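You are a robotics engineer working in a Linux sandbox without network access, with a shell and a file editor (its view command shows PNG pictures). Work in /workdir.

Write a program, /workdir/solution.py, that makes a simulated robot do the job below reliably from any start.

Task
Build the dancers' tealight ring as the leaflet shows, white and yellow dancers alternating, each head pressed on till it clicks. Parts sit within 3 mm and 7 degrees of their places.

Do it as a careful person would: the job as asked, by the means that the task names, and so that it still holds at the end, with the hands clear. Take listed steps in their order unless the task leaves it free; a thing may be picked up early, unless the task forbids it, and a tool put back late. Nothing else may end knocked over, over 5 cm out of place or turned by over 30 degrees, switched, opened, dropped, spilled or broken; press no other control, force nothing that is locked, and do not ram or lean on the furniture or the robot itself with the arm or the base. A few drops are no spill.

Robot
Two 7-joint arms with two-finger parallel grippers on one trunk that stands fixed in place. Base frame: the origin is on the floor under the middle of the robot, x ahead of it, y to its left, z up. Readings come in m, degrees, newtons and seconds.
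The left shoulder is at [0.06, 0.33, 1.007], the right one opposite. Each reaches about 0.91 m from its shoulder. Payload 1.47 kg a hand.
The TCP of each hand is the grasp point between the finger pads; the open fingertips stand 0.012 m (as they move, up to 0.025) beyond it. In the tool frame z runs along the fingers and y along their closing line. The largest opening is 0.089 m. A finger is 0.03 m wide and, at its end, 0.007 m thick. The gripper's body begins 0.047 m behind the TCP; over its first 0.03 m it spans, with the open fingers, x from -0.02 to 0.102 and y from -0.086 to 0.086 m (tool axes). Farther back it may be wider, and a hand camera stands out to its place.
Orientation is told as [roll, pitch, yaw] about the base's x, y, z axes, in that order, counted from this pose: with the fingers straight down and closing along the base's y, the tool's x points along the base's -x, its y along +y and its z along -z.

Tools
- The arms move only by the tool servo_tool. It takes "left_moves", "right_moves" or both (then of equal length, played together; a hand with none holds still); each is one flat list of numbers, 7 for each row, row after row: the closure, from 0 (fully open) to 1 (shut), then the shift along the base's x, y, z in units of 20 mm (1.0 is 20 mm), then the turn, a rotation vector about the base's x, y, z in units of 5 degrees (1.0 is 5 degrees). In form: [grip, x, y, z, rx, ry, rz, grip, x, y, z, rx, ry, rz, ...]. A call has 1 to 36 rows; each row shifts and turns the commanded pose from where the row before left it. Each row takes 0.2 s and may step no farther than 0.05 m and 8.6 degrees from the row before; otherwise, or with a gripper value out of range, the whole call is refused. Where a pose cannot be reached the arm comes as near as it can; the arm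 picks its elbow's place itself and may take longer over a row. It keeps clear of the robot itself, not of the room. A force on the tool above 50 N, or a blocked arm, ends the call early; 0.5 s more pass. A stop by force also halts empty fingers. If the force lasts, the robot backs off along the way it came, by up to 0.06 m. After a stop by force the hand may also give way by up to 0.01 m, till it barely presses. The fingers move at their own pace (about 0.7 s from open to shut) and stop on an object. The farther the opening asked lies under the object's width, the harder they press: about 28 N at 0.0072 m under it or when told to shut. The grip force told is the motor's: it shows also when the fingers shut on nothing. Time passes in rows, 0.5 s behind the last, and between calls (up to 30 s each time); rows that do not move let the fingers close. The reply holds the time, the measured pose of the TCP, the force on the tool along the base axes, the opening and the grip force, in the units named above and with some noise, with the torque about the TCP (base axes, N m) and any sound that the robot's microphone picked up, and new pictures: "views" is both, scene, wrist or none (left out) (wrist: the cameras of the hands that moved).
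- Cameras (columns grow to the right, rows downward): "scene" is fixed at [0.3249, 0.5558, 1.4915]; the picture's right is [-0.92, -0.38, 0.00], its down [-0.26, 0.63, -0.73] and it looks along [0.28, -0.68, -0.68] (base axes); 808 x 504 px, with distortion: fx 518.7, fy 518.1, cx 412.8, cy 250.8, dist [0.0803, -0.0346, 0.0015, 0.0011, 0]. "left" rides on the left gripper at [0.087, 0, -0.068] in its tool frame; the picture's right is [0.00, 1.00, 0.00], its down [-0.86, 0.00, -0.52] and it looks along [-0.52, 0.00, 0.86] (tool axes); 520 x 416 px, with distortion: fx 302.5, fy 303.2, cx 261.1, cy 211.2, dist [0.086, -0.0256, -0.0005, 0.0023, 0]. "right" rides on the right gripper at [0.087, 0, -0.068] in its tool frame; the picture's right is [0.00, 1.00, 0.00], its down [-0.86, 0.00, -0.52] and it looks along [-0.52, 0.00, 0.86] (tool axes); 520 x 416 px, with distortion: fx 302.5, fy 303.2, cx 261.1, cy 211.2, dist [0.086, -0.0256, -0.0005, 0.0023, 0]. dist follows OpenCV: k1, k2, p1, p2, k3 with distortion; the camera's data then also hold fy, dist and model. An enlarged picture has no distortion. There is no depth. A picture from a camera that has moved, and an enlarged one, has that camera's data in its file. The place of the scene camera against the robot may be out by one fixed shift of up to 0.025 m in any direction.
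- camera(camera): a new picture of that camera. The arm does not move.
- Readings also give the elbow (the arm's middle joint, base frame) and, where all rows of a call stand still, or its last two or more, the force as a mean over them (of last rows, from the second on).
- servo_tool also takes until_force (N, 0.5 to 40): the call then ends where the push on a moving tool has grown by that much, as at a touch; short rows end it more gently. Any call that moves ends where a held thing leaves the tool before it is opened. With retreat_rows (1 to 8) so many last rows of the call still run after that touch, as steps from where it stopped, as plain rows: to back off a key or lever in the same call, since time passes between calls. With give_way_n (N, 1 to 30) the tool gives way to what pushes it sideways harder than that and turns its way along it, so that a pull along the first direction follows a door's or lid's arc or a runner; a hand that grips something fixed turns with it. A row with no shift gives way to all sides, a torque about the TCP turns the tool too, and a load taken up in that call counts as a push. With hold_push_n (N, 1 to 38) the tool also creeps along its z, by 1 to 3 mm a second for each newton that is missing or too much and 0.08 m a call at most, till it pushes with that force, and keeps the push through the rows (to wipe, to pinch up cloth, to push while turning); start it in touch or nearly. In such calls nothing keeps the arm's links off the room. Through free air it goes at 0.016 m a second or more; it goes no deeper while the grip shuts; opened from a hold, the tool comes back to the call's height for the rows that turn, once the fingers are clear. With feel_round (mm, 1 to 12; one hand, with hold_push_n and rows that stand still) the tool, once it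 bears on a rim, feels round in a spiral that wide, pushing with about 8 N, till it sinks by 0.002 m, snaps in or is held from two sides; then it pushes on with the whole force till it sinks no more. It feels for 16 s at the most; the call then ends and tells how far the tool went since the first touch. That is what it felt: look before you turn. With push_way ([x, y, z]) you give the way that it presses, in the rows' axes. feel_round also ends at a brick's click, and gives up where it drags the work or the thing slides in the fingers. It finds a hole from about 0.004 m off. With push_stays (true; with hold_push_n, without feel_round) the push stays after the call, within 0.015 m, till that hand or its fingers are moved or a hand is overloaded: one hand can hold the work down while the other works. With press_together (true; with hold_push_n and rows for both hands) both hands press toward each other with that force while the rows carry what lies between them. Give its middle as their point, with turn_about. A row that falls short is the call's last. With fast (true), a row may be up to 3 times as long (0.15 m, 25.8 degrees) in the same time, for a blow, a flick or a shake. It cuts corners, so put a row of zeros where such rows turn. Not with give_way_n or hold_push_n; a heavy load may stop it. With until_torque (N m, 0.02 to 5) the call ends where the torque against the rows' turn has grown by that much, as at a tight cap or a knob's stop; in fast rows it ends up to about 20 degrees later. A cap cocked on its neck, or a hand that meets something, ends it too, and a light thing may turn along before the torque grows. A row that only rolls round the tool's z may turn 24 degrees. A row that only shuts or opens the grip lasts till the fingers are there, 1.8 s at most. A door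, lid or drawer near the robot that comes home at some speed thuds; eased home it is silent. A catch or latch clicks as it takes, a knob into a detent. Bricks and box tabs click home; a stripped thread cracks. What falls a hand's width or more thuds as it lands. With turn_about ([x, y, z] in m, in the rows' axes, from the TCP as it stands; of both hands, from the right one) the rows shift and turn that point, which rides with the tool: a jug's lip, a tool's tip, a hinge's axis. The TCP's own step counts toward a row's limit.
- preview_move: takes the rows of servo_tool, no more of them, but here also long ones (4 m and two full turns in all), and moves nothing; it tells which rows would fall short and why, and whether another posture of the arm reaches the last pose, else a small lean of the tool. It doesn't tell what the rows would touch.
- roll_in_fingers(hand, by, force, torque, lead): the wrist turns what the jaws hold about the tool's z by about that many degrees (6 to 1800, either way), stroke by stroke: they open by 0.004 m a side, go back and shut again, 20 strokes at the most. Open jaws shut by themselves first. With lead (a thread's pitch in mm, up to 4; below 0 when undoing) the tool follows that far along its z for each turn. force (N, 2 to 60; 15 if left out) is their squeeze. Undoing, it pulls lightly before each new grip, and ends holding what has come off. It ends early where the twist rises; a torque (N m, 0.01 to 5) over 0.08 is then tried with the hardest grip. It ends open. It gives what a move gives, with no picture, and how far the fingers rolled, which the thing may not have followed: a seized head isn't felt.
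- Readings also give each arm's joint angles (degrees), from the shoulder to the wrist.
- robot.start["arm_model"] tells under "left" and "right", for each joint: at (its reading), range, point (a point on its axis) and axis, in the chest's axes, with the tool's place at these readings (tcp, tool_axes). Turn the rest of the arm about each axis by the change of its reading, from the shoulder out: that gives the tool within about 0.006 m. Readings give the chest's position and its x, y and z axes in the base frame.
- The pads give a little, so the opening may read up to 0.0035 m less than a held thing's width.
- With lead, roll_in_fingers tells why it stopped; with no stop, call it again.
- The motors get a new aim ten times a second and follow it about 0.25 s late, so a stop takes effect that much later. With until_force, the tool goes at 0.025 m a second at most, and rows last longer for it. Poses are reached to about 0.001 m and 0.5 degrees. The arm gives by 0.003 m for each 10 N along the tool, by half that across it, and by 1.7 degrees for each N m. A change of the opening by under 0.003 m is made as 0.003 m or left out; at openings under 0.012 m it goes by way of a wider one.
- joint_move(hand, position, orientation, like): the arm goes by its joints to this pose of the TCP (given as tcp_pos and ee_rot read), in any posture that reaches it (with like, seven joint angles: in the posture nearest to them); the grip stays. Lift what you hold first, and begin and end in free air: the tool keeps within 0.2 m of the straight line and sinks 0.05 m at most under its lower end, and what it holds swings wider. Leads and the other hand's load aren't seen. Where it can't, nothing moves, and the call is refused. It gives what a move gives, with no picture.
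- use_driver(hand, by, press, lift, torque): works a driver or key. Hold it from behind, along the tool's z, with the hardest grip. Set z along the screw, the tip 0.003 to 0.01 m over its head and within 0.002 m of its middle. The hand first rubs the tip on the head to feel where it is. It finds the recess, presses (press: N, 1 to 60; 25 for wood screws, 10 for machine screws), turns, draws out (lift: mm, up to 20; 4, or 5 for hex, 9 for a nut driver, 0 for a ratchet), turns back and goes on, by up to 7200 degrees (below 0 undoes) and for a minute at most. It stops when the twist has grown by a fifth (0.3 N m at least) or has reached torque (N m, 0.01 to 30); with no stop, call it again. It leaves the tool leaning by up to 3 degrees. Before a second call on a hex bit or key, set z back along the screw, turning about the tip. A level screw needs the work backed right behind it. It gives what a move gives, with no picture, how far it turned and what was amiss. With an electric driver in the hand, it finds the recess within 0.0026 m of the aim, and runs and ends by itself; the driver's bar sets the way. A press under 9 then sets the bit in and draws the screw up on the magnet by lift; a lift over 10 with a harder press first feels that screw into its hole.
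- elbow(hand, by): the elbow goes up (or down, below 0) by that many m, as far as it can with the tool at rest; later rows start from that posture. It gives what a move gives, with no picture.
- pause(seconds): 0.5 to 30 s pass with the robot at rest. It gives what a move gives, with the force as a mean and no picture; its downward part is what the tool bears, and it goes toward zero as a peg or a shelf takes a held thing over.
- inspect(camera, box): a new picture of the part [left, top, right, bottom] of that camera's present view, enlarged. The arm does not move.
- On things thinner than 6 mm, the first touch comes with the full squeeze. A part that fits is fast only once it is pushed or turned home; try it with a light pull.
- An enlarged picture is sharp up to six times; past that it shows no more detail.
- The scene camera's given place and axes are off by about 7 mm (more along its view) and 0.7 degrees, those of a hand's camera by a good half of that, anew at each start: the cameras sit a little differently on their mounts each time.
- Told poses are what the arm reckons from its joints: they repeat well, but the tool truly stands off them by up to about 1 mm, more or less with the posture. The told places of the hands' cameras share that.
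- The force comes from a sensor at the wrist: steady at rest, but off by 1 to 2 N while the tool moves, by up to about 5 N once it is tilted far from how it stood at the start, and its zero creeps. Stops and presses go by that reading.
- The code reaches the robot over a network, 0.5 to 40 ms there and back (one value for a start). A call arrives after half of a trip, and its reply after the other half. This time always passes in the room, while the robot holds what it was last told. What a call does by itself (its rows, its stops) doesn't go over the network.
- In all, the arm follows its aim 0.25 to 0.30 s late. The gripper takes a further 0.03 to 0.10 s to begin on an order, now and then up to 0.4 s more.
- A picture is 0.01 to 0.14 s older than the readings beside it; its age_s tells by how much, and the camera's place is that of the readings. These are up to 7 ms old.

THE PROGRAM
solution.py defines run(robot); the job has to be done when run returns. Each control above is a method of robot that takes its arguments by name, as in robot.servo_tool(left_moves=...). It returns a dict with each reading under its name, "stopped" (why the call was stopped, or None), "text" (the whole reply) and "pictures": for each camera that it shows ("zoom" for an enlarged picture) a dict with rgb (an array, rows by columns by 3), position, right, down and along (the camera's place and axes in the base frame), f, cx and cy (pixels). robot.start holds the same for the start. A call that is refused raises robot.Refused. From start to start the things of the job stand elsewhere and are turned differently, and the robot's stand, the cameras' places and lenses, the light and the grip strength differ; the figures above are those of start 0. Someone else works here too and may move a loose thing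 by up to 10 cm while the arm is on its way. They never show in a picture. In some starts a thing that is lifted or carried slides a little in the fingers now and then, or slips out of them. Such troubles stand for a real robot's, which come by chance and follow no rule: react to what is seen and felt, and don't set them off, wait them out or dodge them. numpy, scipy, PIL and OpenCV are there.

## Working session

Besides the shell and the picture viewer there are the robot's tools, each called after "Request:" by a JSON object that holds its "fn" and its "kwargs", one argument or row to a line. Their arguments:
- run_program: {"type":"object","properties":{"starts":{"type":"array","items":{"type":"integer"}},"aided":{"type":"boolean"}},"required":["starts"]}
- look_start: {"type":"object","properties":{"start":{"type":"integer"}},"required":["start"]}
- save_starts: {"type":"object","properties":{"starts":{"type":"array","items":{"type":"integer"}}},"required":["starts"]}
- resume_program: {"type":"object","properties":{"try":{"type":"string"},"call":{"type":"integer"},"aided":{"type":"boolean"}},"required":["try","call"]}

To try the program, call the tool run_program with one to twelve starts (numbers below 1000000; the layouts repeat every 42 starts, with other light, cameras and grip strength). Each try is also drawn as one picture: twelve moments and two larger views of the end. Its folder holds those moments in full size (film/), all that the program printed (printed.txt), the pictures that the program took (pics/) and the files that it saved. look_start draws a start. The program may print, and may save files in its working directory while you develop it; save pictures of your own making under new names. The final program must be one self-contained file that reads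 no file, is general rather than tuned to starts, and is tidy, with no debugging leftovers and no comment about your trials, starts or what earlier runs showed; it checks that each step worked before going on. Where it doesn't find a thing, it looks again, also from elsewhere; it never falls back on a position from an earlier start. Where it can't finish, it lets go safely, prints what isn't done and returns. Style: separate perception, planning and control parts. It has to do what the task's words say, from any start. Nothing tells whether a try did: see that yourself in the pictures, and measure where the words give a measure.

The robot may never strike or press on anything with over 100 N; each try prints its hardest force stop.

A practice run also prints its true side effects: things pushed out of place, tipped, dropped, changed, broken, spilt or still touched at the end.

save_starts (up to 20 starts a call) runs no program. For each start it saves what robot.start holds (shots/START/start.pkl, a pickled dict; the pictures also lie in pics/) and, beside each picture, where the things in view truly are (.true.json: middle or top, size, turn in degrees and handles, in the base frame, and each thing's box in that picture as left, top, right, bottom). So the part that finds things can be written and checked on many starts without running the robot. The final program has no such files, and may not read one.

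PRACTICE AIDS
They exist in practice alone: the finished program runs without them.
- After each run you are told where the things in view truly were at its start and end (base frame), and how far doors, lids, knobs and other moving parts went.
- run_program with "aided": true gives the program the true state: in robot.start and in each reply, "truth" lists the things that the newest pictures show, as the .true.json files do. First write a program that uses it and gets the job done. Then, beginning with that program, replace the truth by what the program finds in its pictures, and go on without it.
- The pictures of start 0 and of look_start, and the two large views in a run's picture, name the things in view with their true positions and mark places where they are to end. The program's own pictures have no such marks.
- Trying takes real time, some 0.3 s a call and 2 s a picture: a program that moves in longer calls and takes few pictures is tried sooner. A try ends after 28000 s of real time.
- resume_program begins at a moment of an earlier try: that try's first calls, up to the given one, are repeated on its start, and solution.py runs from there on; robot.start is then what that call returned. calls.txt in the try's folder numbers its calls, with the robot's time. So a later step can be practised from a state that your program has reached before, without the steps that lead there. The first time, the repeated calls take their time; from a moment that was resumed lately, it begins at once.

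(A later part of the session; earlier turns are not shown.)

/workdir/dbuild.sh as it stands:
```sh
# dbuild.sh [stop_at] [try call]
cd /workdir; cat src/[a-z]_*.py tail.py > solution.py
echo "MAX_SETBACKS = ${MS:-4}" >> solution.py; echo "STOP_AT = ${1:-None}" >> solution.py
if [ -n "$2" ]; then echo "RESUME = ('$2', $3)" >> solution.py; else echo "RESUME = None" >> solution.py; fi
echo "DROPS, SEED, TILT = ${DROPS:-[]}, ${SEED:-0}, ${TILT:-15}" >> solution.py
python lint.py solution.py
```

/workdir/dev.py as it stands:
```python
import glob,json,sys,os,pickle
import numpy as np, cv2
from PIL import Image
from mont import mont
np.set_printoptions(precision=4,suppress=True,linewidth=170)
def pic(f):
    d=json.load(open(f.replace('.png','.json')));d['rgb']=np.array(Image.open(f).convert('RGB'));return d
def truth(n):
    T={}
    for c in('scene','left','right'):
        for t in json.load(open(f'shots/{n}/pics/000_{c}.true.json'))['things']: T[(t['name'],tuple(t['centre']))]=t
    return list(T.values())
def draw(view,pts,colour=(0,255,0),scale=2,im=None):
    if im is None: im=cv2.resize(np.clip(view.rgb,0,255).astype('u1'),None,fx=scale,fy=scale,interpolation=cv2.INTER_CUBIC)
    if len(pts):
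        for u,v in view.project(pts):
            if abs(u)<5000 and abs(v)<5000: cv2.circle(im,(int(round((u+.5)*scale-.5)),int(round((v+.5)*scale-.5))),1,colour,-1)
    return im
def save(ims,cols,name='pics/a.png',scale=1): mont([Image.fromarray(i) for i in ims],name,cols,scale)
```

```bash
cd /workdir && cat restock.py dv.py v4.py; cat tail.py
```

```text
from dv import *
def last_stock(name,k=-1):
    R=Run(name);S=R.tagged('survey');groups=[S[i:i+6] for i in range(0,len(S)-5,6)];g=groups[k]
    nxt=min([n for n in S if n>g[-1]]+[10**6])
    ring=[n for n in R.tagged('check_ring') if g[-1]<n<nxt][:2];asl=[n for n in R.tagged('take_stock') if g[-1]<n<nxt]
    job=job_at(R,(asl or ring)[-1]);lost=R.looks[g[0]]['state']['lost'];job.lost=lost and _SH[lost]
    return R,job,[R.view(n) for n in g],[R.view(n) for n in ring],[R.view(n) for n in asl],g
import dv;_SH=dv._SHAPES
def alltruth(R,ns):
    out=[]
    for n in ns:
        for t in R.truth(n):
            if not any(np.linalg.norm(np.subtract(t['centre'],o['centre']))<.002 and t['name']==o['name'] for o in out): out.append(t)
    return out
def show(p,T):
    c=p.pose.to_world(UP*(.0225 if p.shape is TEALIGHT else p.shape.height/2));q=min((t for t in T if t['name'] in SH and (SH[t['name']] is p.shape or t['name']=='dancer' and p.shape is YELLOW)),key=lambda t:np.linalg.norm(c-t['centre']))
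    return f"{p.shape.name} {np.round(c,3)} lean {p.lean:.0f} ny {p.pose.rot[2,1]:.2f} sc {p.score:.2f} err {np.linalg.norm(c-q['centre'])*1e3:.0f} (tilt {q['tilt']})"
if __name__=='__main__':
  for s in sys.argv[1:]:
    R,job,V,ring,asl,g=last_stock(s);job.looks=lambda *a:asl;t0=time.time();job.take_stock(V,ring)
    T=alltruth(R,g);print(s,'lost',job.lost and job.lost.name,f'{time.time()-t0:.0f}s')
    for p in job.scene.loose:
        if p.shape is job.lost: print('   ',show(p,T))
from dev import *
import time
exec(''.join(open(f).read() for f in sorted(glob.glob('/workdir/src/[a-z]_*.py'))))
def view_of(f,eye,opening=WIDEST):
    p=pic(f);told=Pose(p['position'],Rotation.from_matrix(np.array([p['right'],p['down'],p['along']]).T).as_matrix())
    return View(p,eye,told@CAMERA.inverse(),opening)
def overlay(v,things,scale=2,colour=(0,255,0)):
    im=draw(v,[],scale=scale)
    for t in things:
        P=t.pose.to_world(t.shape.edges(t.pose.to_local(v.pose.pos))[0]);P=P[v.pose.to_local(P)[:,2]>.02];draw(v,P,colour,scale,im)
    return im
SH={'slotted disc':DISC,'dancer':WHITE,'brass holder':HOLDER,'battery tealight':TEALIGHT,'clear tube shade':TUBE,'bead head':HEAD}
def true_thing(t):
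    s=SH[t['name']];R=turn(UP,t['yaw']+(30 if s is DISC else 0));c=np.array(t['centre'])
    return Thing(s,Pose(at_height(c,t['foot_top_z'][0] if t['tilt']<45 else c[2]-.0095),R))
_SHAPES = {s.name: s for s in (DISC, LEAFLET, HOLDER, TEALIGHT, TUBE, HEAD, WHITE, YELLOW)}
def up(t): return None if t is None else Thing(_SHAPES[t[0]], Pose(t[1], t[2]), t[3])
class Run:
    def __init__(s,name):
        s.dir='/workdir/runs/'+name;s.d=pickle.load(open(s.dir+'/rec.pkl','rb'));s.looks={l['n']:l for l in s.d['looks']}
        s.files=sorted((f for f in glob.glob(s.dir+'/pics/*.png') if not os.path.basename(f).startswith('000_')),key=lambda f:int(os.path.basename(f).split('_')[0]));s.files=s.files[len(s.files)-len(s.looks):]
    def eye(s,hand,n=None):
        st=s.looks[n or max(s.looks)]['state'];p,r,t,b=st['eyes'][hand=='right'];e=Eye();e.mount=Pose(p,r);e.table_tint=t;return e
    def view(s,n,eye=None):
        l=s.looks[n];f=[s.files[sorted(s.looks).index(n)]]
        return View(pic(f[0]),eye or s.eye(l['hand']),Pose(*l['tool']),l['opening'])
    def tagged(s,tag,hand=None): return [n for n,l in s.looks.items() if l['tag']==tag and hand in(None,l['hand'])]
    def scene(s,n):
        d=s.looks[n]['state'];sc=Scene.__new__(Scene);sc.table=Table.__new__(Table);vars(sc.table).update(s.d['table']);sc.table.inland=depths(sc.table.top)
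        sc.leaflet,sc.disc,sc.loose=up(d['leaflet']),up(d['disc']),[up(t) for t in d['loose']];sc.filled=[SEATS[k] for k in d['filled']];return sc
    def load(s,n):
        l=s.looks[n];h=l['state']['held'][l['hand']=='right'];t=up(h[0]);return Thing(t.shape,Pose(*l['tool'])@t.pose)
    def truth(s,n,name=None): return [t for t in s.looks[n]['truth'] if name in(None,t['name'])]
class FakeRobot:
    def __init__(s,start): s.start=start
def job_at(R,n,state=None):
    """A job in the state of look n, arms at home."""
    st=dict(R.d['start']);job=Job(FakeRobot(st));job.scene=R.scene(n)
    for a in job.arms: a.eye=R.eye(a.hand);a.angles=a.home.angles;a.pose=a.home.pose
    job.planner=Planner(job.scene,job.arms);return job
def ap(a): return f"[{np.round(a.tool.pos, 3)} tilt {angle_between(a.tool.axis, -UP):.0f} cam {bearing(a.tool.rot[:, 0]):.0f} c{a.cost:.0f} lean {angle_between(a.part.axis,UP):.0f} z {a.part.pos[2]:.4f}]"
def trs(r): return r and f"{r.arm.hand} grip {np.round(r.grip.tool.pos * 1e3)} w{r.grip.width*1e3:.0f} pitch {np.degrees(np.arcsin(r.grip.tool.rot[2, 0])):.0f} open {r.opening:.3f} {ap(r.pick)} {ap(r.put)}"
from restock import *
# v4.py run:tag ... : last look with that tag
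ims=[]
for a in sys.argv[2:]:
    s,tag,*k=a.split(':');R=Run(sys.argv[1]+'_start'+s);n=int(tag) if tag.isdigit() else R.tagged(tag)[int(k[0]) if k else -1];n=min(R.looks,key=lambda m:abs(m-n))
    im=cv2.resize(R.view(n).rgb.astype(np.uint8)[...,::-1],(400,320));cv2.putText(im,f'{s}:{n}',(5,20),0,.7,(0,0,255),2);ims.append(im)
while len(ims)%4 and len(ims)>4: ims.append(ims[0]*0)
cv2.imwrite('pics/a.png',np.vstack([np.hstack(ims[i:i+4]) for i in range(0,len(ims),4)]))


# ---------------------------------------------------------------- development only
import pickle, time, sys, traceback, os
_LOG = open("log.txt", "w")
_REC = []
_ST = {"n": 0, "truth": {}, "job": None, "clock": 0, "t0": time.time()}
_NAMES = {'slotted disc': [DISC], 'dancer': [WHITE, YELLOW], 'brass holder': [HOLDER], 'battery tealight': [TEALIGHT], 'clear tube shade': [TUBE], 'bead head': [HEAD]}
_SHAPES = {s.name: s for s in (DISC, LEAFLET, HOLDER, TEALIGHT, TUBE, HEAD, WHITE, YELLOW)}
np.set_printoptions(precision=4, suppress=True, linewidth=200)


def LOG(*a):
    print(f"[{_ST['n']:3d} {_ST['clock']:6.1f}]", *a, file=_LOG, flush=True)


def _pk(t):
    return None if t is None else (t.shape.name, t.pose.pos, t.pose.rot, t.score)


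def _up(t):
    return None if t is None else Thing(_SHAPES[t[0]], Pose(t[1], t[2]), t[3])


def _err(t):
    if t is None:
        return "None"
    c = t.pose.to_world(UP * (0.0225 if t.shape is TEALIGHT else t.shape.height / 2))
    tr = [q for q in _ST["truth"].values() if t.shape in _NAMES.get(q["name"], [])] if _ST["truth"] else []
    s = f"{t.shape.name} {np.round(c, 4)} lean {t.lean:.1f} yaw {bearing(t.pose.rot[:, 0]):.1f} sc {t.score:.2f}"
    if tr:
        q = min(tr, key=lambda q: np.linalg.norm(c - q["centre"]))
        s += f" | err {np.round((c - q['centre']) * 1e3, 1)} tilt {q['tilt']} yaw {q['yaw']}"
    return s


def _state(job):
    sc = job.scene
    d = {"eyes": [(a.eye.mount.pos, a.eye.mount.rot, a.eye.table_tint, 0) for a in job.arms],
         "closure": [a.closure for a in job.arms],
         "held": [a.held and (_pk(a.held.part), a.held.width) for a in job.arms],
         "job": {k: v for k, v in vars(job).items() if isinstance(v, (int, bool, float, str))},
         "lost": job.lost and job.lost.name,
         "clicked": [SEATS.index(s) for s in job.clicked],
         "unpressed": [SEATS.index(s) for s in job.unpressed]}
    if sc is not None:
        d.update(leaflet=_pk(sc.leaflet), disc=_pk(sc.disc), loose=[_pk(t) for t in sc.loose],
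                 filled=[SEATS.index(s) for s in sc.filled])
    return d


def _restore(job, d, table):
    for a, (p, r, t, _), c, h in zip(job.arms, d["eyes"], d["closure"], d["held"]):
        a.eye.mount, a.eye.table_tint, a.closure = Pose(p, r), t, c
        a.held = h and Held(_up(h[0]), h[1])
    vars(job).update(d["job"])
    job.lost = d["lost"] and _SHAPES[d["lost"]]
    job.unpressed = [SEATS[k] for k in d["unpressed"]]
    job.clicked = {SEATS[k] for k in d.get("clicked", [])}
    sc = job.scene = Scene.__new__(Scene)
    sc.table = Table.__new__(Table)
    vars(sc.table).update(table)
    sc.table.inland = depths(sc.table.top)
    sc.leaflet, sc.disc, sc.loose = _up(d["leaflet"]), _up(d["disc"]), [_up(t) for t in d["loose"]]
    sc.filled = [SEATS[k] for k in d["filled"]]
    job.planner = Planner(sc, job.arms)


class _Robot:
    def __init__(self, robot):
        self._r, self.start, self.Refused = robot, dict(robot.start), robot.Refused

    def __getattr__(self, name):
        def call(**kw):
            _ST["n"] += 1
            try:
                r = getattr(self._r, name)(**kw)
            except self.Refused as e:
                LOG("REFUSED", name, e, {k: v if isinstance(v, str) else np.round(v, 3) for k, v in kw.items()}, [np.round(a.angles) for a in _ST["job"].arms])
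                raise
            _ST["clock"] = r.get("clock", _ST["clock"])
            if r.get("pictures") and r.get("truth"):
                tr = r["truth"]["things"] if isinstance(r["truth"], dict) else r["truth"]
                _ST["truth"] = dict(enumerate(tr))
            h = kw.get("hand") or kw.get("camera") or ("left" if "left_moves" in kw else "right")
            if name not in ("camera", "inspect"):
                mv = kw.get(h + "_moves")
                what = f"{len(mv)//7}r g{mv[0]:.2f} d{np.round(np.array(mv[1:4])*len(mv)/7*20,1)}" if mv else ""
                opt = {k: v for k, v in kw.items() if k in ("until_force", "hold_push_n", "feel_round", "give_way_n")}
                LOG("    .", name[:5], h[0], what, opt or "", "->", np.array(r[h + "_tcp_pos"]), "F", np.array(r[h + "_wrist_force"]),
                    "w", r[h + "_gripper_width"], (r.get("stopped") or "")[:70], r.get("heard") or "")
            return r
        return call


def _wrap(owner, name, show):
    f = getattr(owner, name) if not isinstance(owner, dict) else owner[name]

    def g(*a, **k):
        t = time.process_time()
        try:
            r = f(*a, **k)
        except Trouble as e:
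            LOG(name, "TROUBLE", e)
            raise
        LOG(name, show(r, *a), f"({time.process_time() - t:.1f}s)")
        return r
    if isinstance(owner, dict):
        owner[name] = g
    else:
        setattr(owner, name, g)


def _ap(a):
    return f"[{np.round(a.tool.pos, 3)} tilt {angle_between(a.tool.axis, -UP):.0f} cam {bearing(a.tool.rot[:, 0]):.0f} c{a.cost:.0f}]"


def _tr(r, *a):
    return r and f"{r.arm.hand} grip {np.round(r.grip.tool.pos * 1e3)} pitch {np.degrees(np.arcsin(r.grip.tool.rot[2, 0])):.0f} open {r.opening:.3f} {_ap(r.pick)} {_ap(r.put)}"


_wrap(Scene, "find_disc", lambda r, s, *a: _err(s.disc) + " ; " + _err(s.leaflet))
_wrap(Scene, "follow_disc", lambda r, s, *a: _err(s.disc))
_wrap(Scene, "list_loose", lambda r, s, *a: "".join("\n        " + _err(t).split(" |")[0] for t in s.loose))
_wrap(Scene, "studied", lambda r, *a: _err(r))
_wrap(Scene, "seen_at_seat", lambda r, *a: _err(r))
_wrap(Scene, "confirmed", lambda r, s, p, *a: _err(Thing(p.shape, r)))
_wrap(Scene, "holds", lambda r, *a: r)
_wrap(globals(), "in_hand", lambda r, p, v, *a: _err(r) + f" change {np.round((r.pose.pos - p.pose.pos) @ v.tool.rot * 1e3, 1)}")
_wrap(globals(), "calibrate", lambda r, v, *a: f"{len(v)} views {_err(r)} mount {v[0].eye.mount.pos * 1e3} {turn_between(np.eye(3), v[0].eye.mount.rot)}")
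_wrap(globals(), "with_hole_known", lambda r, h, v: f"{r and round(r.lean)} " + str([[(round(a), round(float(hole_darkness(w, h, e)), 2)) for w in v for a in [angle_between(h.pose.axis * (2 * e - 1), w.pose.pos - h.middle)] if a < 70] for e in (0, 1)]))
_wrap(Planner, "transfer", _tr)
_wrap(Planner, "shifting", _tr)
_wrap(Planner, "hindrances", lambda r, *a: [(o.shape.name, np.round(o.middle, 2), bool(s)) for o, s in r])
_wrap(Planner, "dragging", lambda r, s, p, *a: r and f"{r[0].hand} {_ap(r[1])} by {np.round(r[2].middle - p.middle, 3)}")
_wrap(Planner, "disc_place", lambda r, *a: r)
_wrap(Planner, "two_lookouts", lambda r, *a: r[0].hand)
_wrap(Planner, "pressing", lambda r, *a: r[0].hand + _ap(r[1]))
_look = Arm.look


def _look2(self, *a, **k):
    v = _look(self, *a, **k)
    job = _ST["job"]
    _REC.append(dict(n=_ST["n"], hand=self.hand, tool=(v.tool.pos, v.tool.rot), opening=self.opening, tag=(lambda f: f.f_back.f_code.co_name if f.f_code.co_name == "looks" else f.f_code.co_name)(sys._getframe(1)),
                     state=_state(job), truth=list(_ST["truth"].values())))
    LOG("    look", _REC[-1]["tag"])
    return v


Arm.look = _look2
_step = Job.step
_STATES = {}


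def _step2(self):
    if self.acquainted:
        _STATES[_ST["n"]] = _state(self)
        LOG("==== STEP filled", len(self.scene.filled), "real", round(time.time() - _ST["t0"]))
        if STOP_AT is not None and len(self.scene.filled) >= STOP_AT and not self.unpressed:
            return False
    try:
        return _step(self)
    except Trouble as e:
        LOG("!!!! TROUBLE", e, "@", "/".join(f.name for f in traceback.extract_tb(e.__traceback__)[2:] if f.name != "g"))
        if self.setbacks >= MAX_SETBACKS:
            raise SystemExit
        raise


Job.step = _step2
_insert = Job.insert
_DICE = {}
_print = print


def print(*a, **k):
    if "file" in k or not str(a[0]).startswith("Setback"):
        _print(*a, **k)


def _insert2(self, arm, seat, approach):
    k = SEATS.index(seat)
    if "rng" not in _DICE:
        _DICE["rng"] = np.random.default_rng(int(abs(self.arms[0].robot.start["left_tcp_pos"][0]) * 1e4) + SEED)
        _DICE["todo"] = {int(_DICE["rng"].choice(g)) for g in DROPS}
    if k in _DICE["todo"]:
        _DICE["todo"].discard(k)
        rng = _DICE["rng"]
        self.travel(arm, Stand(arm.pose, arm.angles))
        f = float(np.clip(rng.uniform(-0.45, 1.08), 0, 1))
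        angles = arm.angles + f * (approach.hover.angles - arm.angles)
        pose = arm.kinematics.chain(angles)[0].shifted(UP * 0.01)
        pose = Pose(pose.pos, turn(heading(rng.uniform(0, 360)), rng.uniform(0, TILT)) @ pose.rot)
        arm.swing(Stand(pose, angles))
        LOG("DEV DROP", seat.shape.name, "at", round(f, 2), arm.load().middle)
        arm.open_to(arm.opening + 0.012)
        raise Trouble(f"DEV dropped {seat.shape.name}", seat.shape)
    return _insert(self, arm, seat, approach)


Job.insert = _insert2


def run(robot):
    rb = _Robot(robot)
    old = None
    if RESUME:
        old = pickle.load(open(f"/workdir/runs/{RESUME[0]}/rec.pkl", "rb"))
        for k in ("arm_model", "pictures"):
            rb.start[k] = old["start"][k]
        _ST["n"] = RESUME[1]
    job = _ST["job"] = Job(rb)
    if old:
        _restore(job, old["states"][RESUME[1]], old["table"])
        for a in job.arms:
            a.note(old["start"])
            a.lens = a.view(old["start"]["pictures"][a.hand])
            a.note(rb.start)
        job.setbacks = job.failures = 0
    try:
        job.work()
    except SystemExit:
        pass
    except BaseException:
        LOG(traceback.format_exc())
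        print(traceback.format_exc()[-200:])
    finally:
        LOG("END real", round(time.time() - _ST["t0"]))
        print("filled", job.scene and len(job.scene.filled), "calls", _ST["n"], "clock", _ST["clock"], "real", round(time.time() - _ST["t0"]))
        pickle.dump(dict(looks=_REC, states=_STATES, table=job.scene and vars(job.scene.table),
                         start=old["start"] if old else {k: v for k, v in rb.start.items() if k != "pictures"} | {"pictures": {h: rb.start["pictures"][h] for h in ("left", "right")}}), open("rec.pkl", "wb"))
```

```bash
cd /workdir && cp -r src src_bak_025 && MS=20 bash dbuild.sh None && tail -4 solution.py
```

```text
MAX_SETBACKS = 20
STOP_AT = None
RESUME = None
DROPS, SEED, TILT = [], 0, 15
```

Request:
{"fn": "run_program", "kwargs": {
  "starts": [20,21,22,23,24,25,26,27,28,29]
}}

```text
start 20: the program ran to its end; ended at 687 s after 537 calls; force stops 0; side effects: none; picture: runs/026_start20/film.png
truly, at the start (base frame, m): slotted disc middle [0.613, -0.023, 0.749], turned -102.0 degrees; dancer middle [0.501, 0.298, 0.791], turned -91.0 degrees; dancer middle [0.571, 0.297, 0.791], turned -91.0 degrees; dancer middle [0.641, 0.296, 0.791], turned -91.0 degrees; dancer middle [0.639, 0.206, 0.791], turned -91.0 degrees; dancer middle [0.569, 0.207, 0.791], turned -91.0 degrees; dancer middle [0.499, 0.208, 0.791], turned -91.0 degrees; brass holder middle [0.433, -0.233, 0.752], turned -46.0 degrees; battery tealight middle [0.447, -0.065, 0.763], turned -77.0 degrees; clear tube shade middle [0.75, -0.315, 0.777], turned -142.0 degrees; bead head middle [0.554, -0.421, 0.749], turned 7.0 degrees; bead head middle [0.69, -0.418, 0.749], turned -100.0 degrees; bead head middle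 [0.744, -0.205, 0.749], turned -72.0 degrees; bead head middle [0.601, -0.514, 0.749], turned 65.0 degrees; bead head middle [0.57, -0.28, 0.757], turned -90.0 degrees; bead head middle [0.447, -0.413, 0.749], turned -36.0 degrees
truly, at the end (base frame, m): slotted disc middle [0.59, -0.001, 0.749], turned -102.0 degrees; dancer middle [0.632, 0.045, 0.791], turned -42.0 degrees; dancer middle [0.572, 0.057, 0.791], turned 18.0 degrees; dancer middle [0.61, -0.059, 0.791], turned 18.0 degrees; dancer middle [0.55, -0.046, 0.791], turned -42.0 degrees; dancer middle [0.531, 0.012, 0.791], turned -102.0 degrees; dancer middle [0.65, -0.013, 0.791], turned -102.0 degrees; brass holder middle [0.591, -0.001, 0.76], turned -26.0 degrees; battery tealight middle [0.592, 0.0, 0.775], turned -84.0 degrees; clear tube shade middle [0.591, 0.0, 0.795], turned -101.0 degrees; bead head middle [0.65, -0.013, 0.834], turned 41.0 degrees; bead head middle [0.531, 0.012, 0.834], turned -76.0 degrees; bead head middle [0.572, 0.057, 0.834], turned -66.0 degrees; bead head middle [0.61, -0.059, 0.834], turned 95.0 degrees; bead head middle [0.55, -0.046, 0.834], turned -56.0 degrees; bead head middle [0.632, 0.045, 0.834], turned 14.0 degrees
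The ring is built.
filled 15 calls 537 clock 686.5 real 1134

start 21: the program ran to its end; ended at 874 s after 625 calls; force stops 0; side effects: none; picture: runs/026_start21/film.png
truly, at the start (base frame, m): slotted disc middle [0.587, 0.075, 0.749], turned -89.0 degrees; dancer middle [0.53, 0.375, 0.791], turned -90.0 degrees; dancer middle [0.6, 0.375, 0.791], turned -90.0 degrees; dancer middle [0.67, 0.375, 0.791], turned -90.0 degrees; dancer middle [0.67, 0.285, 0.791], turned -90.0 degrees; dancer middle [0.6, 0.285, 0.791], turned -90.0 degrees; dancer middle [0.53, 0.285, 0.791], turned -90.0 degrees; brass holder middle [0.625, -0.118, 0.76], turned -90.0 degrees; battery tealight middle [0.46, -0.364, 0.763], turned -146.0 degrees; clear tube shade middle [0.826, -0.186, 0.777], turned -60.0 degrees; bead head middle [0.56, -0.34, 0.749], turned -153.0 degrees; bead head middle [0.446, -0.008, 0.749], turned 125.0 degrees; bead head middle [0.744, -0.147, 0.749], turned 1.0 degrees; bead head middle [0.447, -0.058, 0.749], turned -62.0 degrees; bead head middle [0.57, -0.18, 0.757], turned -90.0 degrees; bead head middle [0.758, -0.352, 0.749], turned 141.0 degrees
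truly, at the end (base frame, m): slotted disc middle [0.587, 0.075, 0.749], turned -89.0 degrees; dancer middle [0.648, 0.077, 0.791], turned 91.0 degrees; dancer middle [0.526, 0.074, 0.791], turned 91.0 degrees; dancer middle [0.558, 0.022, 0.791], turned 151.0 degrees; dancer middle [0.619, 0.023, 0.791], turned 31.0 degrees; dancer middle [0.556, 0.128, 0.791], turned 31.0 degrees; dancer middle [0.617, 0.129, 0.791], turned -29.0 degrees; brass holder middle [0.587, 0.075, 0.76], turned -80.0 degrees; battery tealight middle [0.587, 0.075, 0.775], turned -113.0 degrees; clear tube shade middle [0.588, 0.075, 0.795], turned -37.0 degrees; bead head middle [0.648, 0.077, 0.834], turned -136.0 degrees; bead head middle [0.619, 0.023, 0.834], turned 95.0 degrees; bead head middle [0.558, 0.022, 0.834], turned 33.0 degrees; bead head middle [0.617, 0.129, 0.834], turned -108.0 degrees; bead head middle [0.526, 0.074, 0.834], turned -75.0 degrees; bead head middle [0.556, 0.128, 0.834], turned 172.0 degrees
The ring is built.
filled 15 calls 625 clock 874.1 real 1438

start 22: the program ran to its end; ended at 705 s after 548 calls; force stops 0; side effects: none; picture: runs/026_start22/film.png
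truly, at the start (base frame, m): slotted disc middle [0.546, 0.022, 0.749], turned -77.0 degrees; dancer middle [0.489, 0.319, 0.791], turned -88.0 degrees; dancer middle [0.559, 0.321, 0.791], turned -88.0 degrees; dancer middle [0.629, 0.323, 0.791], turned -88.0 degrees; dancer middle [0.631, 0.233, 0.791], turned -88.0 degrees; dancer middle [0.561, 0.231, 0.791], turned -88.0 degrees; dancer middle [0.491, 0.229, 0.791], turned -88.0 degrees; brass holder middle [0.575, -0.168, 0.76], turned -90.0 degrees; battery tealight middle [0.39, -0.301, 0.763], turned 172.0 degrees; clear tube shade middle [0.46, -0.406, 0.777], turned 43.0 degrees; bead head middle [0.804, -0.284, 0.749], turned -138.0 degrees; bead head middle [0.416, -0.253, 0.749], turned -2.0 degrees; bead head middle [0.647, -0.311, 0.757], turned 77.0 degrees; bead head middle [0.387, -0.193, 0.749], turned 175.0 degrees; bead head middle [0.52, -0.23, 0.757], turned -90.0 degrees; bead head middle [0.711, -0.416, 0.749], turned 4.0 degrees
truly, at the end (base frame, m): slotted disc middle [0.546, 0.022, 0.749], turned -77.0 degrees; dancer middle [0.606, 0.037, 0.791], turned -77.0 degrees; dancer middle [0.487, 0.009, 0.791], turned -77.0 degrees; dancer middle [0.529, -0.036, 0.791], turned -17.0 degrees; dancer middle [0.588, -0.022, 0.791], turned 43.0 degrees; dancer middle [0.504, 0.067, 0.791], turned 43.0 degrees; dancer middle [0.564, 0.081, 0.791], turned -17.0 degrees; brass holder middle [0.546, 0.022, 0.76], turned -66.0 degrees; battery tealight middle [0.547, 0.023, 0.775], turned -159.0 degrees; clear tube shade middle [0.547, 0.022, 0.795], turned 84.0 degrees; bead head middle [0.606, 0.037, 0.834], turned -124.0 degrees; bead head middle [0.564, 0.081, 0.834], turned 133.0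 degrees; bead head middle [0.588, -0.022, 0.834], turned 48.0 degrees; bead head middle [0.529, -0.036, 0.834], turned -154.0 degrees; bead head middle [0.487, 0.009, 0.834], turned -75.0 degrees; bead head middle [0.504, 0.067, 0.834], turned 1.0 degrees
The ring is built.
filled 15 calls 548 clock 704.8 real 1115

start 23: the program ran to its end; ended at 964 s after 672 calls; force stops 0; side effects: none; picture: runs/026_start23/film.png
truly, at the start (base frame, m): slotted disc middle [0.524, 0.134, 0.749], turned -82.0 degrees; dancer middle [0.421, 0.428, 0.791], turned -88.0 degrees; dancer middle [0.491, 0.43, 0.791], turned -88.0 degrees; dancer middle [0.561, 0.432, 0.791], turned -88.0 degrees; dancer middle [0.564, 0.342, 0.791], turned -88.0 degrees; dancer middle [0.494, 0.34, 0.791], turned -88.0 degrees; dancer middle [0.424, 0.338, 0.791], turned -88.0 degrees; brass holder middle [0.516, -0.271, 0.752], turned 53.0 degrees; battery tealight middle [0.432, -0.306, 0.763], turned 16.0 degrees; clear tube shade middle [0.334, -0.247, 0.777], turned 34.0 degrees; bead head middle [0.656, -0.279, 0.749], turned -42.0 degrees; bead head middle [0.343, -0.015, 0.749], turned 15.0 degrees; bead head middle [0.345, -0.136, 0.749], turned -79.0 degrees; bead head middle [0.367, -0.177, 0.749], turned 99.0 degrees; bead head middle [0.492, -0.12, 0.757], turned -92.0 degrees; bead head middle [0.489, -0.179, 0.757], turned -92.0 degrees
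truly, at the end (base frame, m): slotted disc middle [0.525, 0.133, 0.749], turned -83.0 degrees; dancer middle [0.586, 0.14, 0.791], turned 97.0 degrees; dancer middle [0.465, 0.125, 0.791], turned 97.0 degrees; dancer middle [0.502, 0.077, 0.791], turned 156.0 degrees; dancer middle [0.562, 0.084, 0.791], turned 37.0 degrees; dancer middle [0.489, 0.181, 0.791], turned 37.0 degrees; dancer middle [0.55, 0.189, 0.791], turned -23.0 degrees; brass holder middle [0.525, 0.133, 0.76], turned 90.0 degrees; battery tealight middle [0.525, 0.134, 0.775], turned 46.0 degrees; clear tube shade middle [0.525, 0.133, 0.795], turned 82.0 degrees; bead head middle [0.502, 0.077, 0.834], turned 27.0 degrees; bead head middle [0.489, 0.181, 0.834], turned 19.0 degrees; bead head middle [0.465, 0.125, 0.834], turned -27.0 degrees; bead head middle [0.562, 0.084, 0.834], turned 21.0 degrees; bead head middle [0.55, 0.189, 0.834], turned -70.0 degrees; bead head middle [0.586, 0.14, 0.834], turned -74.0 degrees
The ring is built.
filled 15 calls 672 clock 963.8 real 1455

start 24: the program ran to its end; ended at 884 s after 621 calls; force stops 0; side effects: none; picture: runs/026_start24/film.png
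truly, at the start (base frame, m): slotted disc middle [0.415, 0.031, 0.749], turned -80.0 degrees; dancer middle [0.296, 0.314, 0.791], turned -73.0 degrees; dancer middle [0.363, 0.335, 0.791], turned -73.0 degrees; dancer middle [0.43, 0.355, 0.791], turned -73.0 degrees; dancer middle [0.456, 0.268, 0.791], turned -73.0 degrees; dancer middle [0.389, 0.248, 0.791], turned -73.0 degrees; dancer middle [0.322, 0.228, 0.791], turned -73.0 degrees; brass holder middle [0.473, -0.381, 0.752], turned -88.0 degrees; battery tealight middle [0.32, -0.389, 0.763], turned 129.0 degrees; clear tube shade middle [0.672, -0.268, 0.777], turned -23.0 degrees; bead head middle [0.415, -0.305, 0.757], turned 11.0 degrees; bead head middle [0.237, -0.24, 0.749], turned -23.0 degrees; bead head middle [0.231, -0.312, 0.749], turned 23.0 degrees; bead head middle [0.258, -0.187, 0.749], turned 28.0 degrees; bead head middle [0.37, -0.23, 0.757], turned -90.0 degrees; bead head middle [0.255, -0.118, 0.749], turned 121.0 degrees
truly, at the end (base frame, m): slotted disc middle [0.41, 0.025, 0.749], turned -86.0 degrees; dancer middle [0.471, 0.029, 0.791], turned -86.0 degrees; dancer middle [0.436, 0.08, 0.791], turned -26.0 degrees; dancer middle [0.384, -0.03, 0.791], turned -26.0 degrees; dancer middle [0.445, -0.025, 0.791], turned -146.0 degrees; dancer middle [0.376, 0.075, 0.791], turned 34.0 degrees; dancer middle [0.349, 0.02, 0.791], turned -86.0 degrees; brass holder middle [0.41, 0.025, 0.76], turned -54.0 degrees; battery tealight middle [0.41, 0.024, 0.775], turned 173.0 degrees; clear tube shade middle [0.41, 0.025, 0.795], turned 62.0 degrees; bead head middle [0.384, -0.03, 0.834], turned 55.0 degrees; bead head middle [0.471, 0.029, 0.834], turned 30.0 degrees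; bead head middle [0.376, 0.075, 0.834], turned 99.0 degrees; bead head middle [0.349, 0.02, 0.834], turned 23.0 degrees; bead head middle [0.436, 0.08, 0.834], turned -39.0 degrees; bead head middle [0.445, -0.025, 0.834], turned 167.0 degrees
The ring is built.
filled 15 calls 621 clock 883.8 real 1391

start 25: the program ran to its end; ended at 627 s after 486 calls; force stops 0; side effects: none; picture: runs/026_start25/film.png
truly, at the start (base frame, m): slotted disc middle [0.566, 0.011, 0.749], turned -97.0 degrees; dancer middle [0.455, 0.332, 0.791], turned -89.0 degrees; dancer middle [0.524, 0.333, 0.791], turned -89.0 degrees; dancer middle [0.594, 0.335, 0.791], turned -89.0 degrees; dancer middle [0.597, 0.245, 0.791], turned -89.0 degrees; dancer middle [0.527, 0.243, 0.791], turned -89.0 degrees; dancer middle [0.457, 0.242, 0.791], turned -89.0 degrees; brass holder middle [0.407, -0.058, 0.752], turned 55.0 degrees; battery tealight middle [0.402, -0.173, 0.763], turned 34.0 degrees; clear tube shade middle [0.409, -0.259, 0.777], turned 25.0 degrees; bead head middle [0.681, -0.208, 0.749], turned -152.0 degrees; bead head middle [0.591, -0.353, 0.749], turned 75.0 degrees; bead head middle [0.705, -0.276, 0.749], turned 114.0 degrees; bead head middle [0.52, -0.17, 0.757], turned -90.0 degrees; bead head middle [0.52, -0.23, 0.757], turned -90.0 degrees; bead head middle [0.522, -0.414, 0.749], turned -30.0 degrees
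truly, at the end (base frame, m): slotted disc middle [0.567, 0.011, 0.749], turned -97.0 degrees; dancer middle [0.604, 0.059, 0.791], turned -37.0 degrees; dancer middle [0.544, 0.067, 0.791], turned 23.0 degrees; dancer middle [0.507, 0.019, 0.791], turned -97.0 degrees; dancer middle [0.628, 0.003, 0.791], turned -97.0 degrees; dancer middle [0.591, -0.046, 0.791], turned 23.0 degrees; dancer middle [0.53, -0.038, 0.791], turned -37.0 degrees; brass holder middle [0.567, 0.011, 0.76], turned 62.0 degrees; battery tealight middle [0.568, 0.012, 0.775], turned 12.0 degrees; clear tube shade middle [0.567, 0.012, 0.795], turned 47.0 degrees; bead head middle [0.507, 0.019, 0.834], turned 40.0 degrees; bead head middle [0.544, 0.067, 0.834], turned 172.0 degrees; bead head middle [0.591, -0.046, 0.834], turned 111.0 degrees; bead head middle [0.53, -0.038, 0.834], turned -52.0 degrees; bead head middle [0.628, 0.003, 0.834], turned -80.0 degrees; bead head middle [0.604, 0.059, 0.834], turned 40.0 degrees
The ring is built.
filled 15 calls 486 clock 626.9 real 1072

start 26: the program ran to its end; ended at 640 s after 499 calls; force stops 0; side effects: none; picture: runs/026_start26/film.png
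truly, at the start (base frame, m): slotted disc middle [0.602, -0.038, 0.749], turned -78.0 degrees; dancer middle [0.53, 0.275, 0.791], turned -90.0 degrees; dancer middle [0.6, 0.275, 0.791], turned -90.0 degrees; dancer middle [0.67, 0.275, 0.791], turned -90.0 degrees; dancer middle [0.67, 0.185, 0.791], turned -90.0 degrees; dancer middle [0.6, 0.185, 0.791], turned -90.0 degrees; dancer middle [0.53, 0.185, 0.791], turned -90.0 degrees; brass holder middle [0.448, 0.067, 0.752], turned -180.0 degrees; battery tealight middle [0.455, -0.412, 0.763], turned 171.0 degrees; clear tube shade middle [0.457, -0.124, 0.777], turned 77.0 degrees; bead head middle [0.747, -0.198, 0.749], turned 114.0 degrees; bead head middle [0.772, -0.439, 0.749], turned -75.0 degrees; bead head middle [0.45, -0.263, 0.749], turned 59.0 degrees; bead head middle [0.57, -0.28, 0.757], turned -90.0 degrees; bead head middle [0.524, -0.368, 0.757], turned -88.0 degrees; board of lamp parts middle [0.6, -0.28, 0.744], turned -90.0 degrees
truly, at the end (base frame, m): slotted disc middle [0.575, -0.023, 0.749], turned -78.0 degrees; dancer middle [0.634, -0.01, 0.791], turned -77.0 degrees; dancer middle [0.594, 0.035, 0.791], turned -18.0 degrees; dancer middle [0.557, -0.081, 0.791], turned -18.0 degrees; dancer middle [0.616, -0.068, 0.791], turned 43.0 degrees; dancer middle [0.534, 0.022, 0.791], turned 43.0 degrees; dancer middle [0.515, -0.037, 0.791], turned -78.0 degrees; brass holder middle [0.575, -0.023, 0.76], turned 178.0 degrees; battery tealight middle [0.576, -0.023, 0.775], turned -149.0 degrees; clear tube shade middle [0.575, -0.023, 0.795], turned 74.0 degrees; bead head middle [0.616, -0.068, 0.834], turned 84.0 degrees; bead head middle [0.515, -0.037, 0.834], turned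 -47.0 degrees; bead head middle [0.594, 0.035, 0.834], turned 53.0 degrees; bead head middle [0.557, -0.081, 0.834], turned 142.0 degrees; bead head middle [0.534, 0.022, 0.834], turned -130.0 degrees; bead head middle [0.634, -0.01, 0.834], turned -64.0 degrees
The ring is built.
filled 15 calls 499 clock 640.4 real 1024

start 27: the program ran to its end; ended at 726 s after 548 calls; force stops 0; side effects: none; picture: runs/026_start27/film.png
truly, at the start (base frame, m): slotted disc middle [0.63, -0.003, 0.749], turned -90.0 degrees; dancer middle [0.515, 0.346, 0.791], turned -101.0 degrees; dancer middle [0.583, 0.332, 0.791], turned -101.0 degrees; dancer middle [0.652, 0.319, 0.791], turned -101.0 degrees; dancer middle [0.635, 0.231, 0.791], turned -101.0 degrees; dancer middle [0.566, 0.244, 0.791], turned -101.0 degrees; dancer middle [0.497, 0.257, 0.791], turned -101.0 degrees; brass holder middle [0.448, -0.123, 0.752], turned 76.0 degrees; battery tealight middle [0.444, -0.216, 0.763], turned -97.0 degrees; clear tube shade middle [0.685, -0.213, 0.785], turned -88.0 degrees; bead head middle [0.688, -0.404, 0.749], turned -153.0 degrees; bead head middle [0.516, -0.378, 0.749], turned 176.0 degrees; bead head middle [0.69, -0.465, 0.749], turned 105.0 degrees; bead head middle [0.724, -0.351, 0.749], turned -51.0 degrees; bead head middle [0.585, -0.217, 0.757], turned -88.0 degrees; bead head middle [0.46, -0.339, 0.749], turned 50.0 degrees
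truly, at the end (base frame, m): slotted disc middle [0.598, 0.033, 0.749], turned -89.0 degrees; dancer middle [0.66, 0.035, 0.791], turned 91.0 degrees; dancer middle [0.538, 0.033, 0.791], turned 91.0 degrees; dancer middle [0.569, -0.02, 0.791], turned 151.0 degrees; dancer middle [0.63, -0.019, 0.791], turned -148.0 degrees; dancer middle [0.567, 0.086, 0.791], turned -149.0 degrees; dancer middle [0.628, 0.087, 0.791], turned 151.0 degrees; brass holder middle [0.599, 0.034, 0.76], turned 79.0 degrees; battery tealight middle [0.599, 0.034, 0.775], turned -85.0 degrees; clear tube shade middle [0.599, 0.034, 0.795], turned -67.0 degrees; bead head middle [0.66, 0.035, 0.834], turned -114.0 degrees; bead head middle [0.567, 0.086, 0.834], turned -140.0 degrees; bead head middle [0.63, -0.019, 0.834], turned -148.0 degrees; bead head middle [0.628, 0.087, 0.834], turned -22.0 degrees; bead head middle [0.538, 0.033, 0.834], turned -69.0 degrees; bead head middle [0.569, -0.02, 0.834], turned 121.0 degrees
The ring is built.
filled 15 calls 548 clock 726.3 real 1158

start 28: the program ran to its end; ended at 635 s after 488 calls; force stops 0; side effects: none; picture: runs/026_start28/film.png
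truly, at the start (base frame, m): slotted disc middle [0.492, 0.012, 0.749], turned -103.0 degrees; dancer middle [0.428, 0.344, 0.791], turned -94.0 degrees; dancer middle [0.498, 0.339, 0.791], turned -94.0 degrees; dancer middle [0.568, 0.334, 0.791], turned -94.0 degrees; dancer middle [0.562, 0.244, 0.791], turned -94.0 degrees; dancer middle [0.492, 0.249, 0.791], turned -94.0 degrees; dancer middle [0.422, 0.254, 0.791], turned -94.0 degrees; brass holder middle [0.332, -0.197, 0.752], turned -68.0 degrees; battery tealight middle [0.568, -0.315, 0.77], turned -172.0 degrees; clear tube shade middle [0.757, -0.262, 0.777], turned 22.0 degrees; bead head middle [0.354, -0.295, 0.749], turned 115.0 degrees; bead head middle [0.523, -0.424, 0.749], turned -98.0 degrees; bead head middle [0.383, -0.367, 0.749], turned 50.0 degrees; bead head middle [0.446, -0.361, 0.749], turned -19.0 degrees; bead head middle [0.47, -0.23, 0.757], turned -90.0 degrees; bead head middle [0.346, -0.063, 0.749], turned 61.0 degrees
truly, at the end (base frame, m): slotted disc middle [0.492, 0.011, 0.749], turned -104.0 degrees; dancer middle [0.535, 0.055, 0.791], turned 136.0 degrees; dancer middle [0.475, 0.07, 0.791], turned -164.0 degrees; dancer middle [0.51, -0.047, 0.791], turned -164.0 degrees; dancer middle [0.451, -0.033, 0.791], turned -44.0 degrees; dancer middle [0.433, 0.025, 0.791], turned -104.0 degrees; dancer middle [0.552, -0.003, 0.791], turned -104.0 degrees; brass holder middle [0.492, 0.011, 0.76], turned -67.0 degrees; battery tealight middle [0.493, 0.011, 0.775], turned -141.0 degrees; clear tube shade middle [0.492, 0.011, 0.795], turned 32.0 degrees; bead head middle [0.433, 0.025, 0.834], turned 119.0 degrees; bead head middle [0.51, -0.047, 0.834], turned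 -50.0 degrees; bead head middle [0.535, 0.055, 0.834], turned 94.0 degrees; bead head middle [0.475, 0.07, 0.834], turned 65.0 degrees; bead head middle [0.552, -0.003, 0.834], turned -84.0 degrees; bead head middle [0.451, -0.033, 0.834], turned 5.0 degrees
The ring is built.
filled 15 calls 488 clock 634.9 real 1030

start 29: the program ran to its end; ended at 867 s after 639 calls; force stops 0; side effects: none; picture: runs/026_start29/film.png
truly, at the start (base frame, m): slotted disc middle [0.71, -0.017, 0.749], turned -109.0 degrees; dancer middle [0.603, 0.282, 0.791], turned -91.0 degrees; dancer middle [0.673, 0.28, 0.791], turned -91.0 degrees; dancer middle [0.743, 0.279, 0.791], turned -91.0 degrees; dancer middle [0.741, 0.189, 0.791], turned -91.0 degrees; dancer middle [0.671, 0.19, 0.791], turned -91.0 degrees; dancer middle [0.601, 0.192, 0.791], turned -91.0 degrees; brass holder middle [0.536, -0.299, 0.752], turned -53.0 degrees; battery tealight middle [0.856, -0.297, 0.763], turned 101.0 degrees; clear tube shade middle [0.62, -0.401, 0.781], turned -166.0 degrees; bead head middle [0.541, 0.008, 0.749], turned 139.0 degrees; bead head middle [0.646, -0.509, 0.749], turned 168.0 degrees; bead head middle [0.554, -0.202, 0.749], turned 41.0 degrees; bead head middle [0.725, -0.392, 0.749], turned 0.0 degrees; bead head middle [0.67, -0.28, 0.757], turned -90.0 degrees; bead head middle [0.772, -0.369, 0.757], turned -49.0 degrees
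truly, at the end (base frame, m): slotted disc middle [0.596, 0.015, 0.749], turned -108.0 degrees; dancer middle [0.642, 0.055, 0.791], turned -48.0 degrees; dancer middle [0.551, -0.026, 0.791], turned -48.0 degrees; dancer middle [0.609, -0.045, 0.791], turned 12.0 degrees; dancer middle [0.654, -0.004, 0.791], turned -108.0 degrees; dancer middle [0.538, 0.034, 0.791], turned -108.0 degrees; dancer middle [0.584, 0.074, 0.791], turned 12.0 degrees; brass holder middle [0.596, 0.015, 0.76], turned -27.0 degrees; battery tealight middle [0.597, 0.015, 0.775], turned 128.0 degrees; clear tube shade middle [0.597, 0.015, 0.795], turned -48.0 degrees; bead head middle [0.642, 0.055, 0.834], turned -149.0 degrees; bead head middle [0.609, -0.045, 0.834], turned -165.0 degrees; bead head middle [0.654, -0.004, 0.834], turned 41.0 degrees; bead head middle [0.584, 0.074, 0.834], turned -86.0 degrees; bead head middle [0.551, -0.026, 0.834], turned -61.0 degrees; bead head middle [0.538, 0.034, 0.834], turned -23.0 degrees
The ring is built.
filled 15 calls 639 clock 866.5 real 1353
```

View /workdir/runs/026_start29/film.png

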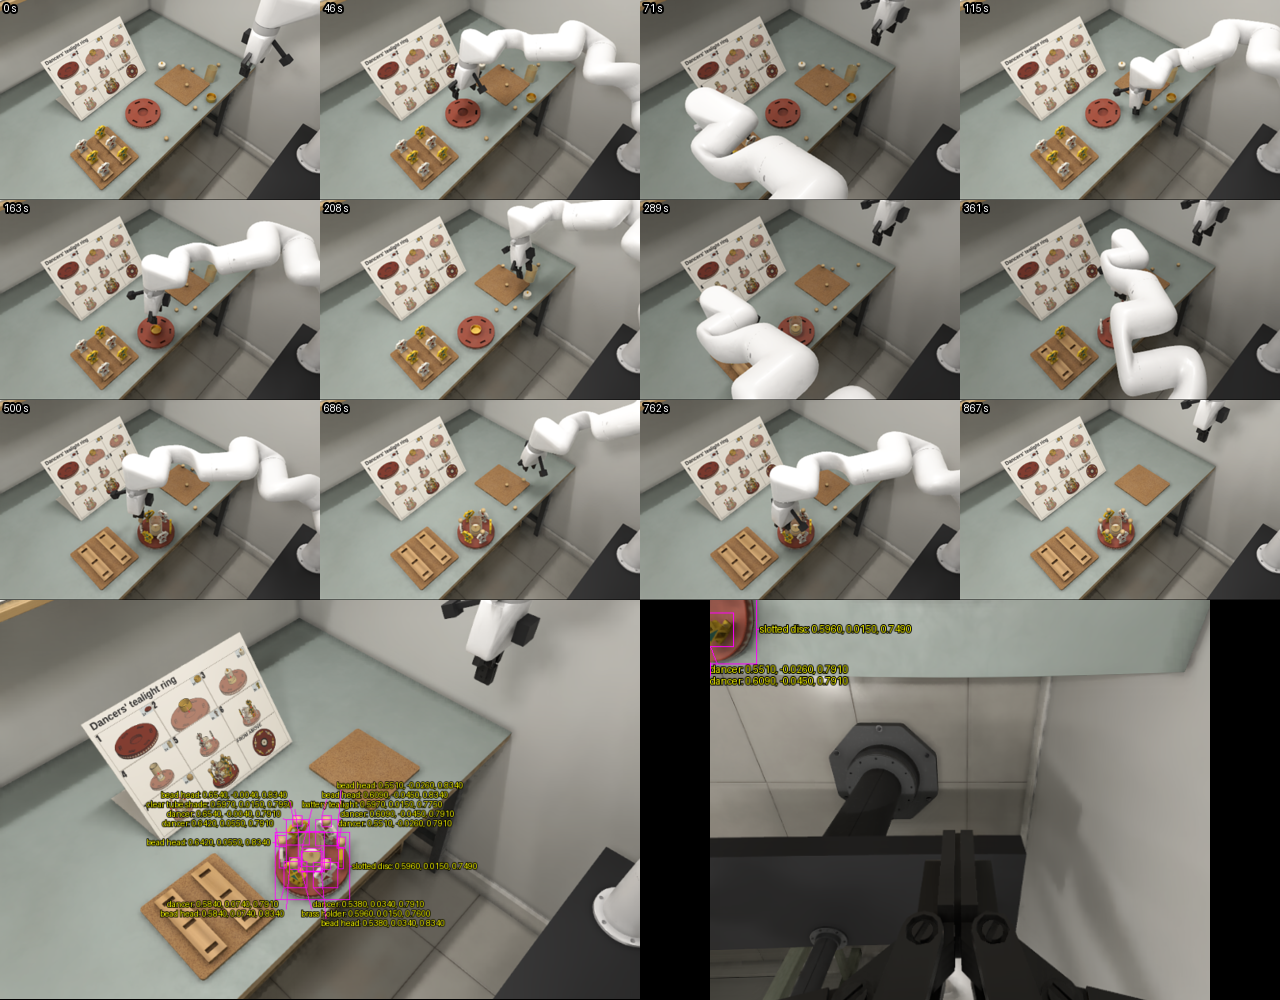

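```bash
cd /workdir; for s in 20 21 22 23 24 25 26 27 28 29; do echo "== $s"; grep -a '!!!!' runs/026_start$s/log.txt | cut -c1-170; done
```

```text
== 20
[122  170.3] !!!! TROUBLE the tube is not where it was @ fill/pick/confirmed
== 21
[166  235.8] !!!! TROUBLE the white dancer slipped out of the fingers @ fill/_insert2/insert/travel/fly/swing/call
[357  509.4] !!!! TROUBLE the yellow dancer slipped out of the fingers @ fill/pick/rise/move/line/rows/call
== 22
== 23
[246  334.7] !!!! TROUBLE the yellow dancer slipped out of the fingers @ fill/_insert2/insert/travel/fly/swing/call
[588  833.5] !!!! TROUBLE no loose head is in sight @ fill/choose
== 24
[280  386.4] !!!! TROUBLE the yellow dancer does not go in @ fill/_insert2/insert
[290  416.5] !!!! TROUBLE the yellow dancer does not go in @ carry_on/_insert2/insert
[306  439.5] !!!! TROUBLE no loose yellow dancer is in sight @ fill/choose
[517  739.9] !!!! TROUBLE no loose head is in sight @ fill/choose
== 25
== 26
== 27
[ 53   91.0] !!!! TROUBLE the disc is not where it was @ make_room/move_disc/pick/confirmed
[519  684.7] !!!! TROUBLE the head does not go in @ fill/_insert2/insert
== 28
== 29
```

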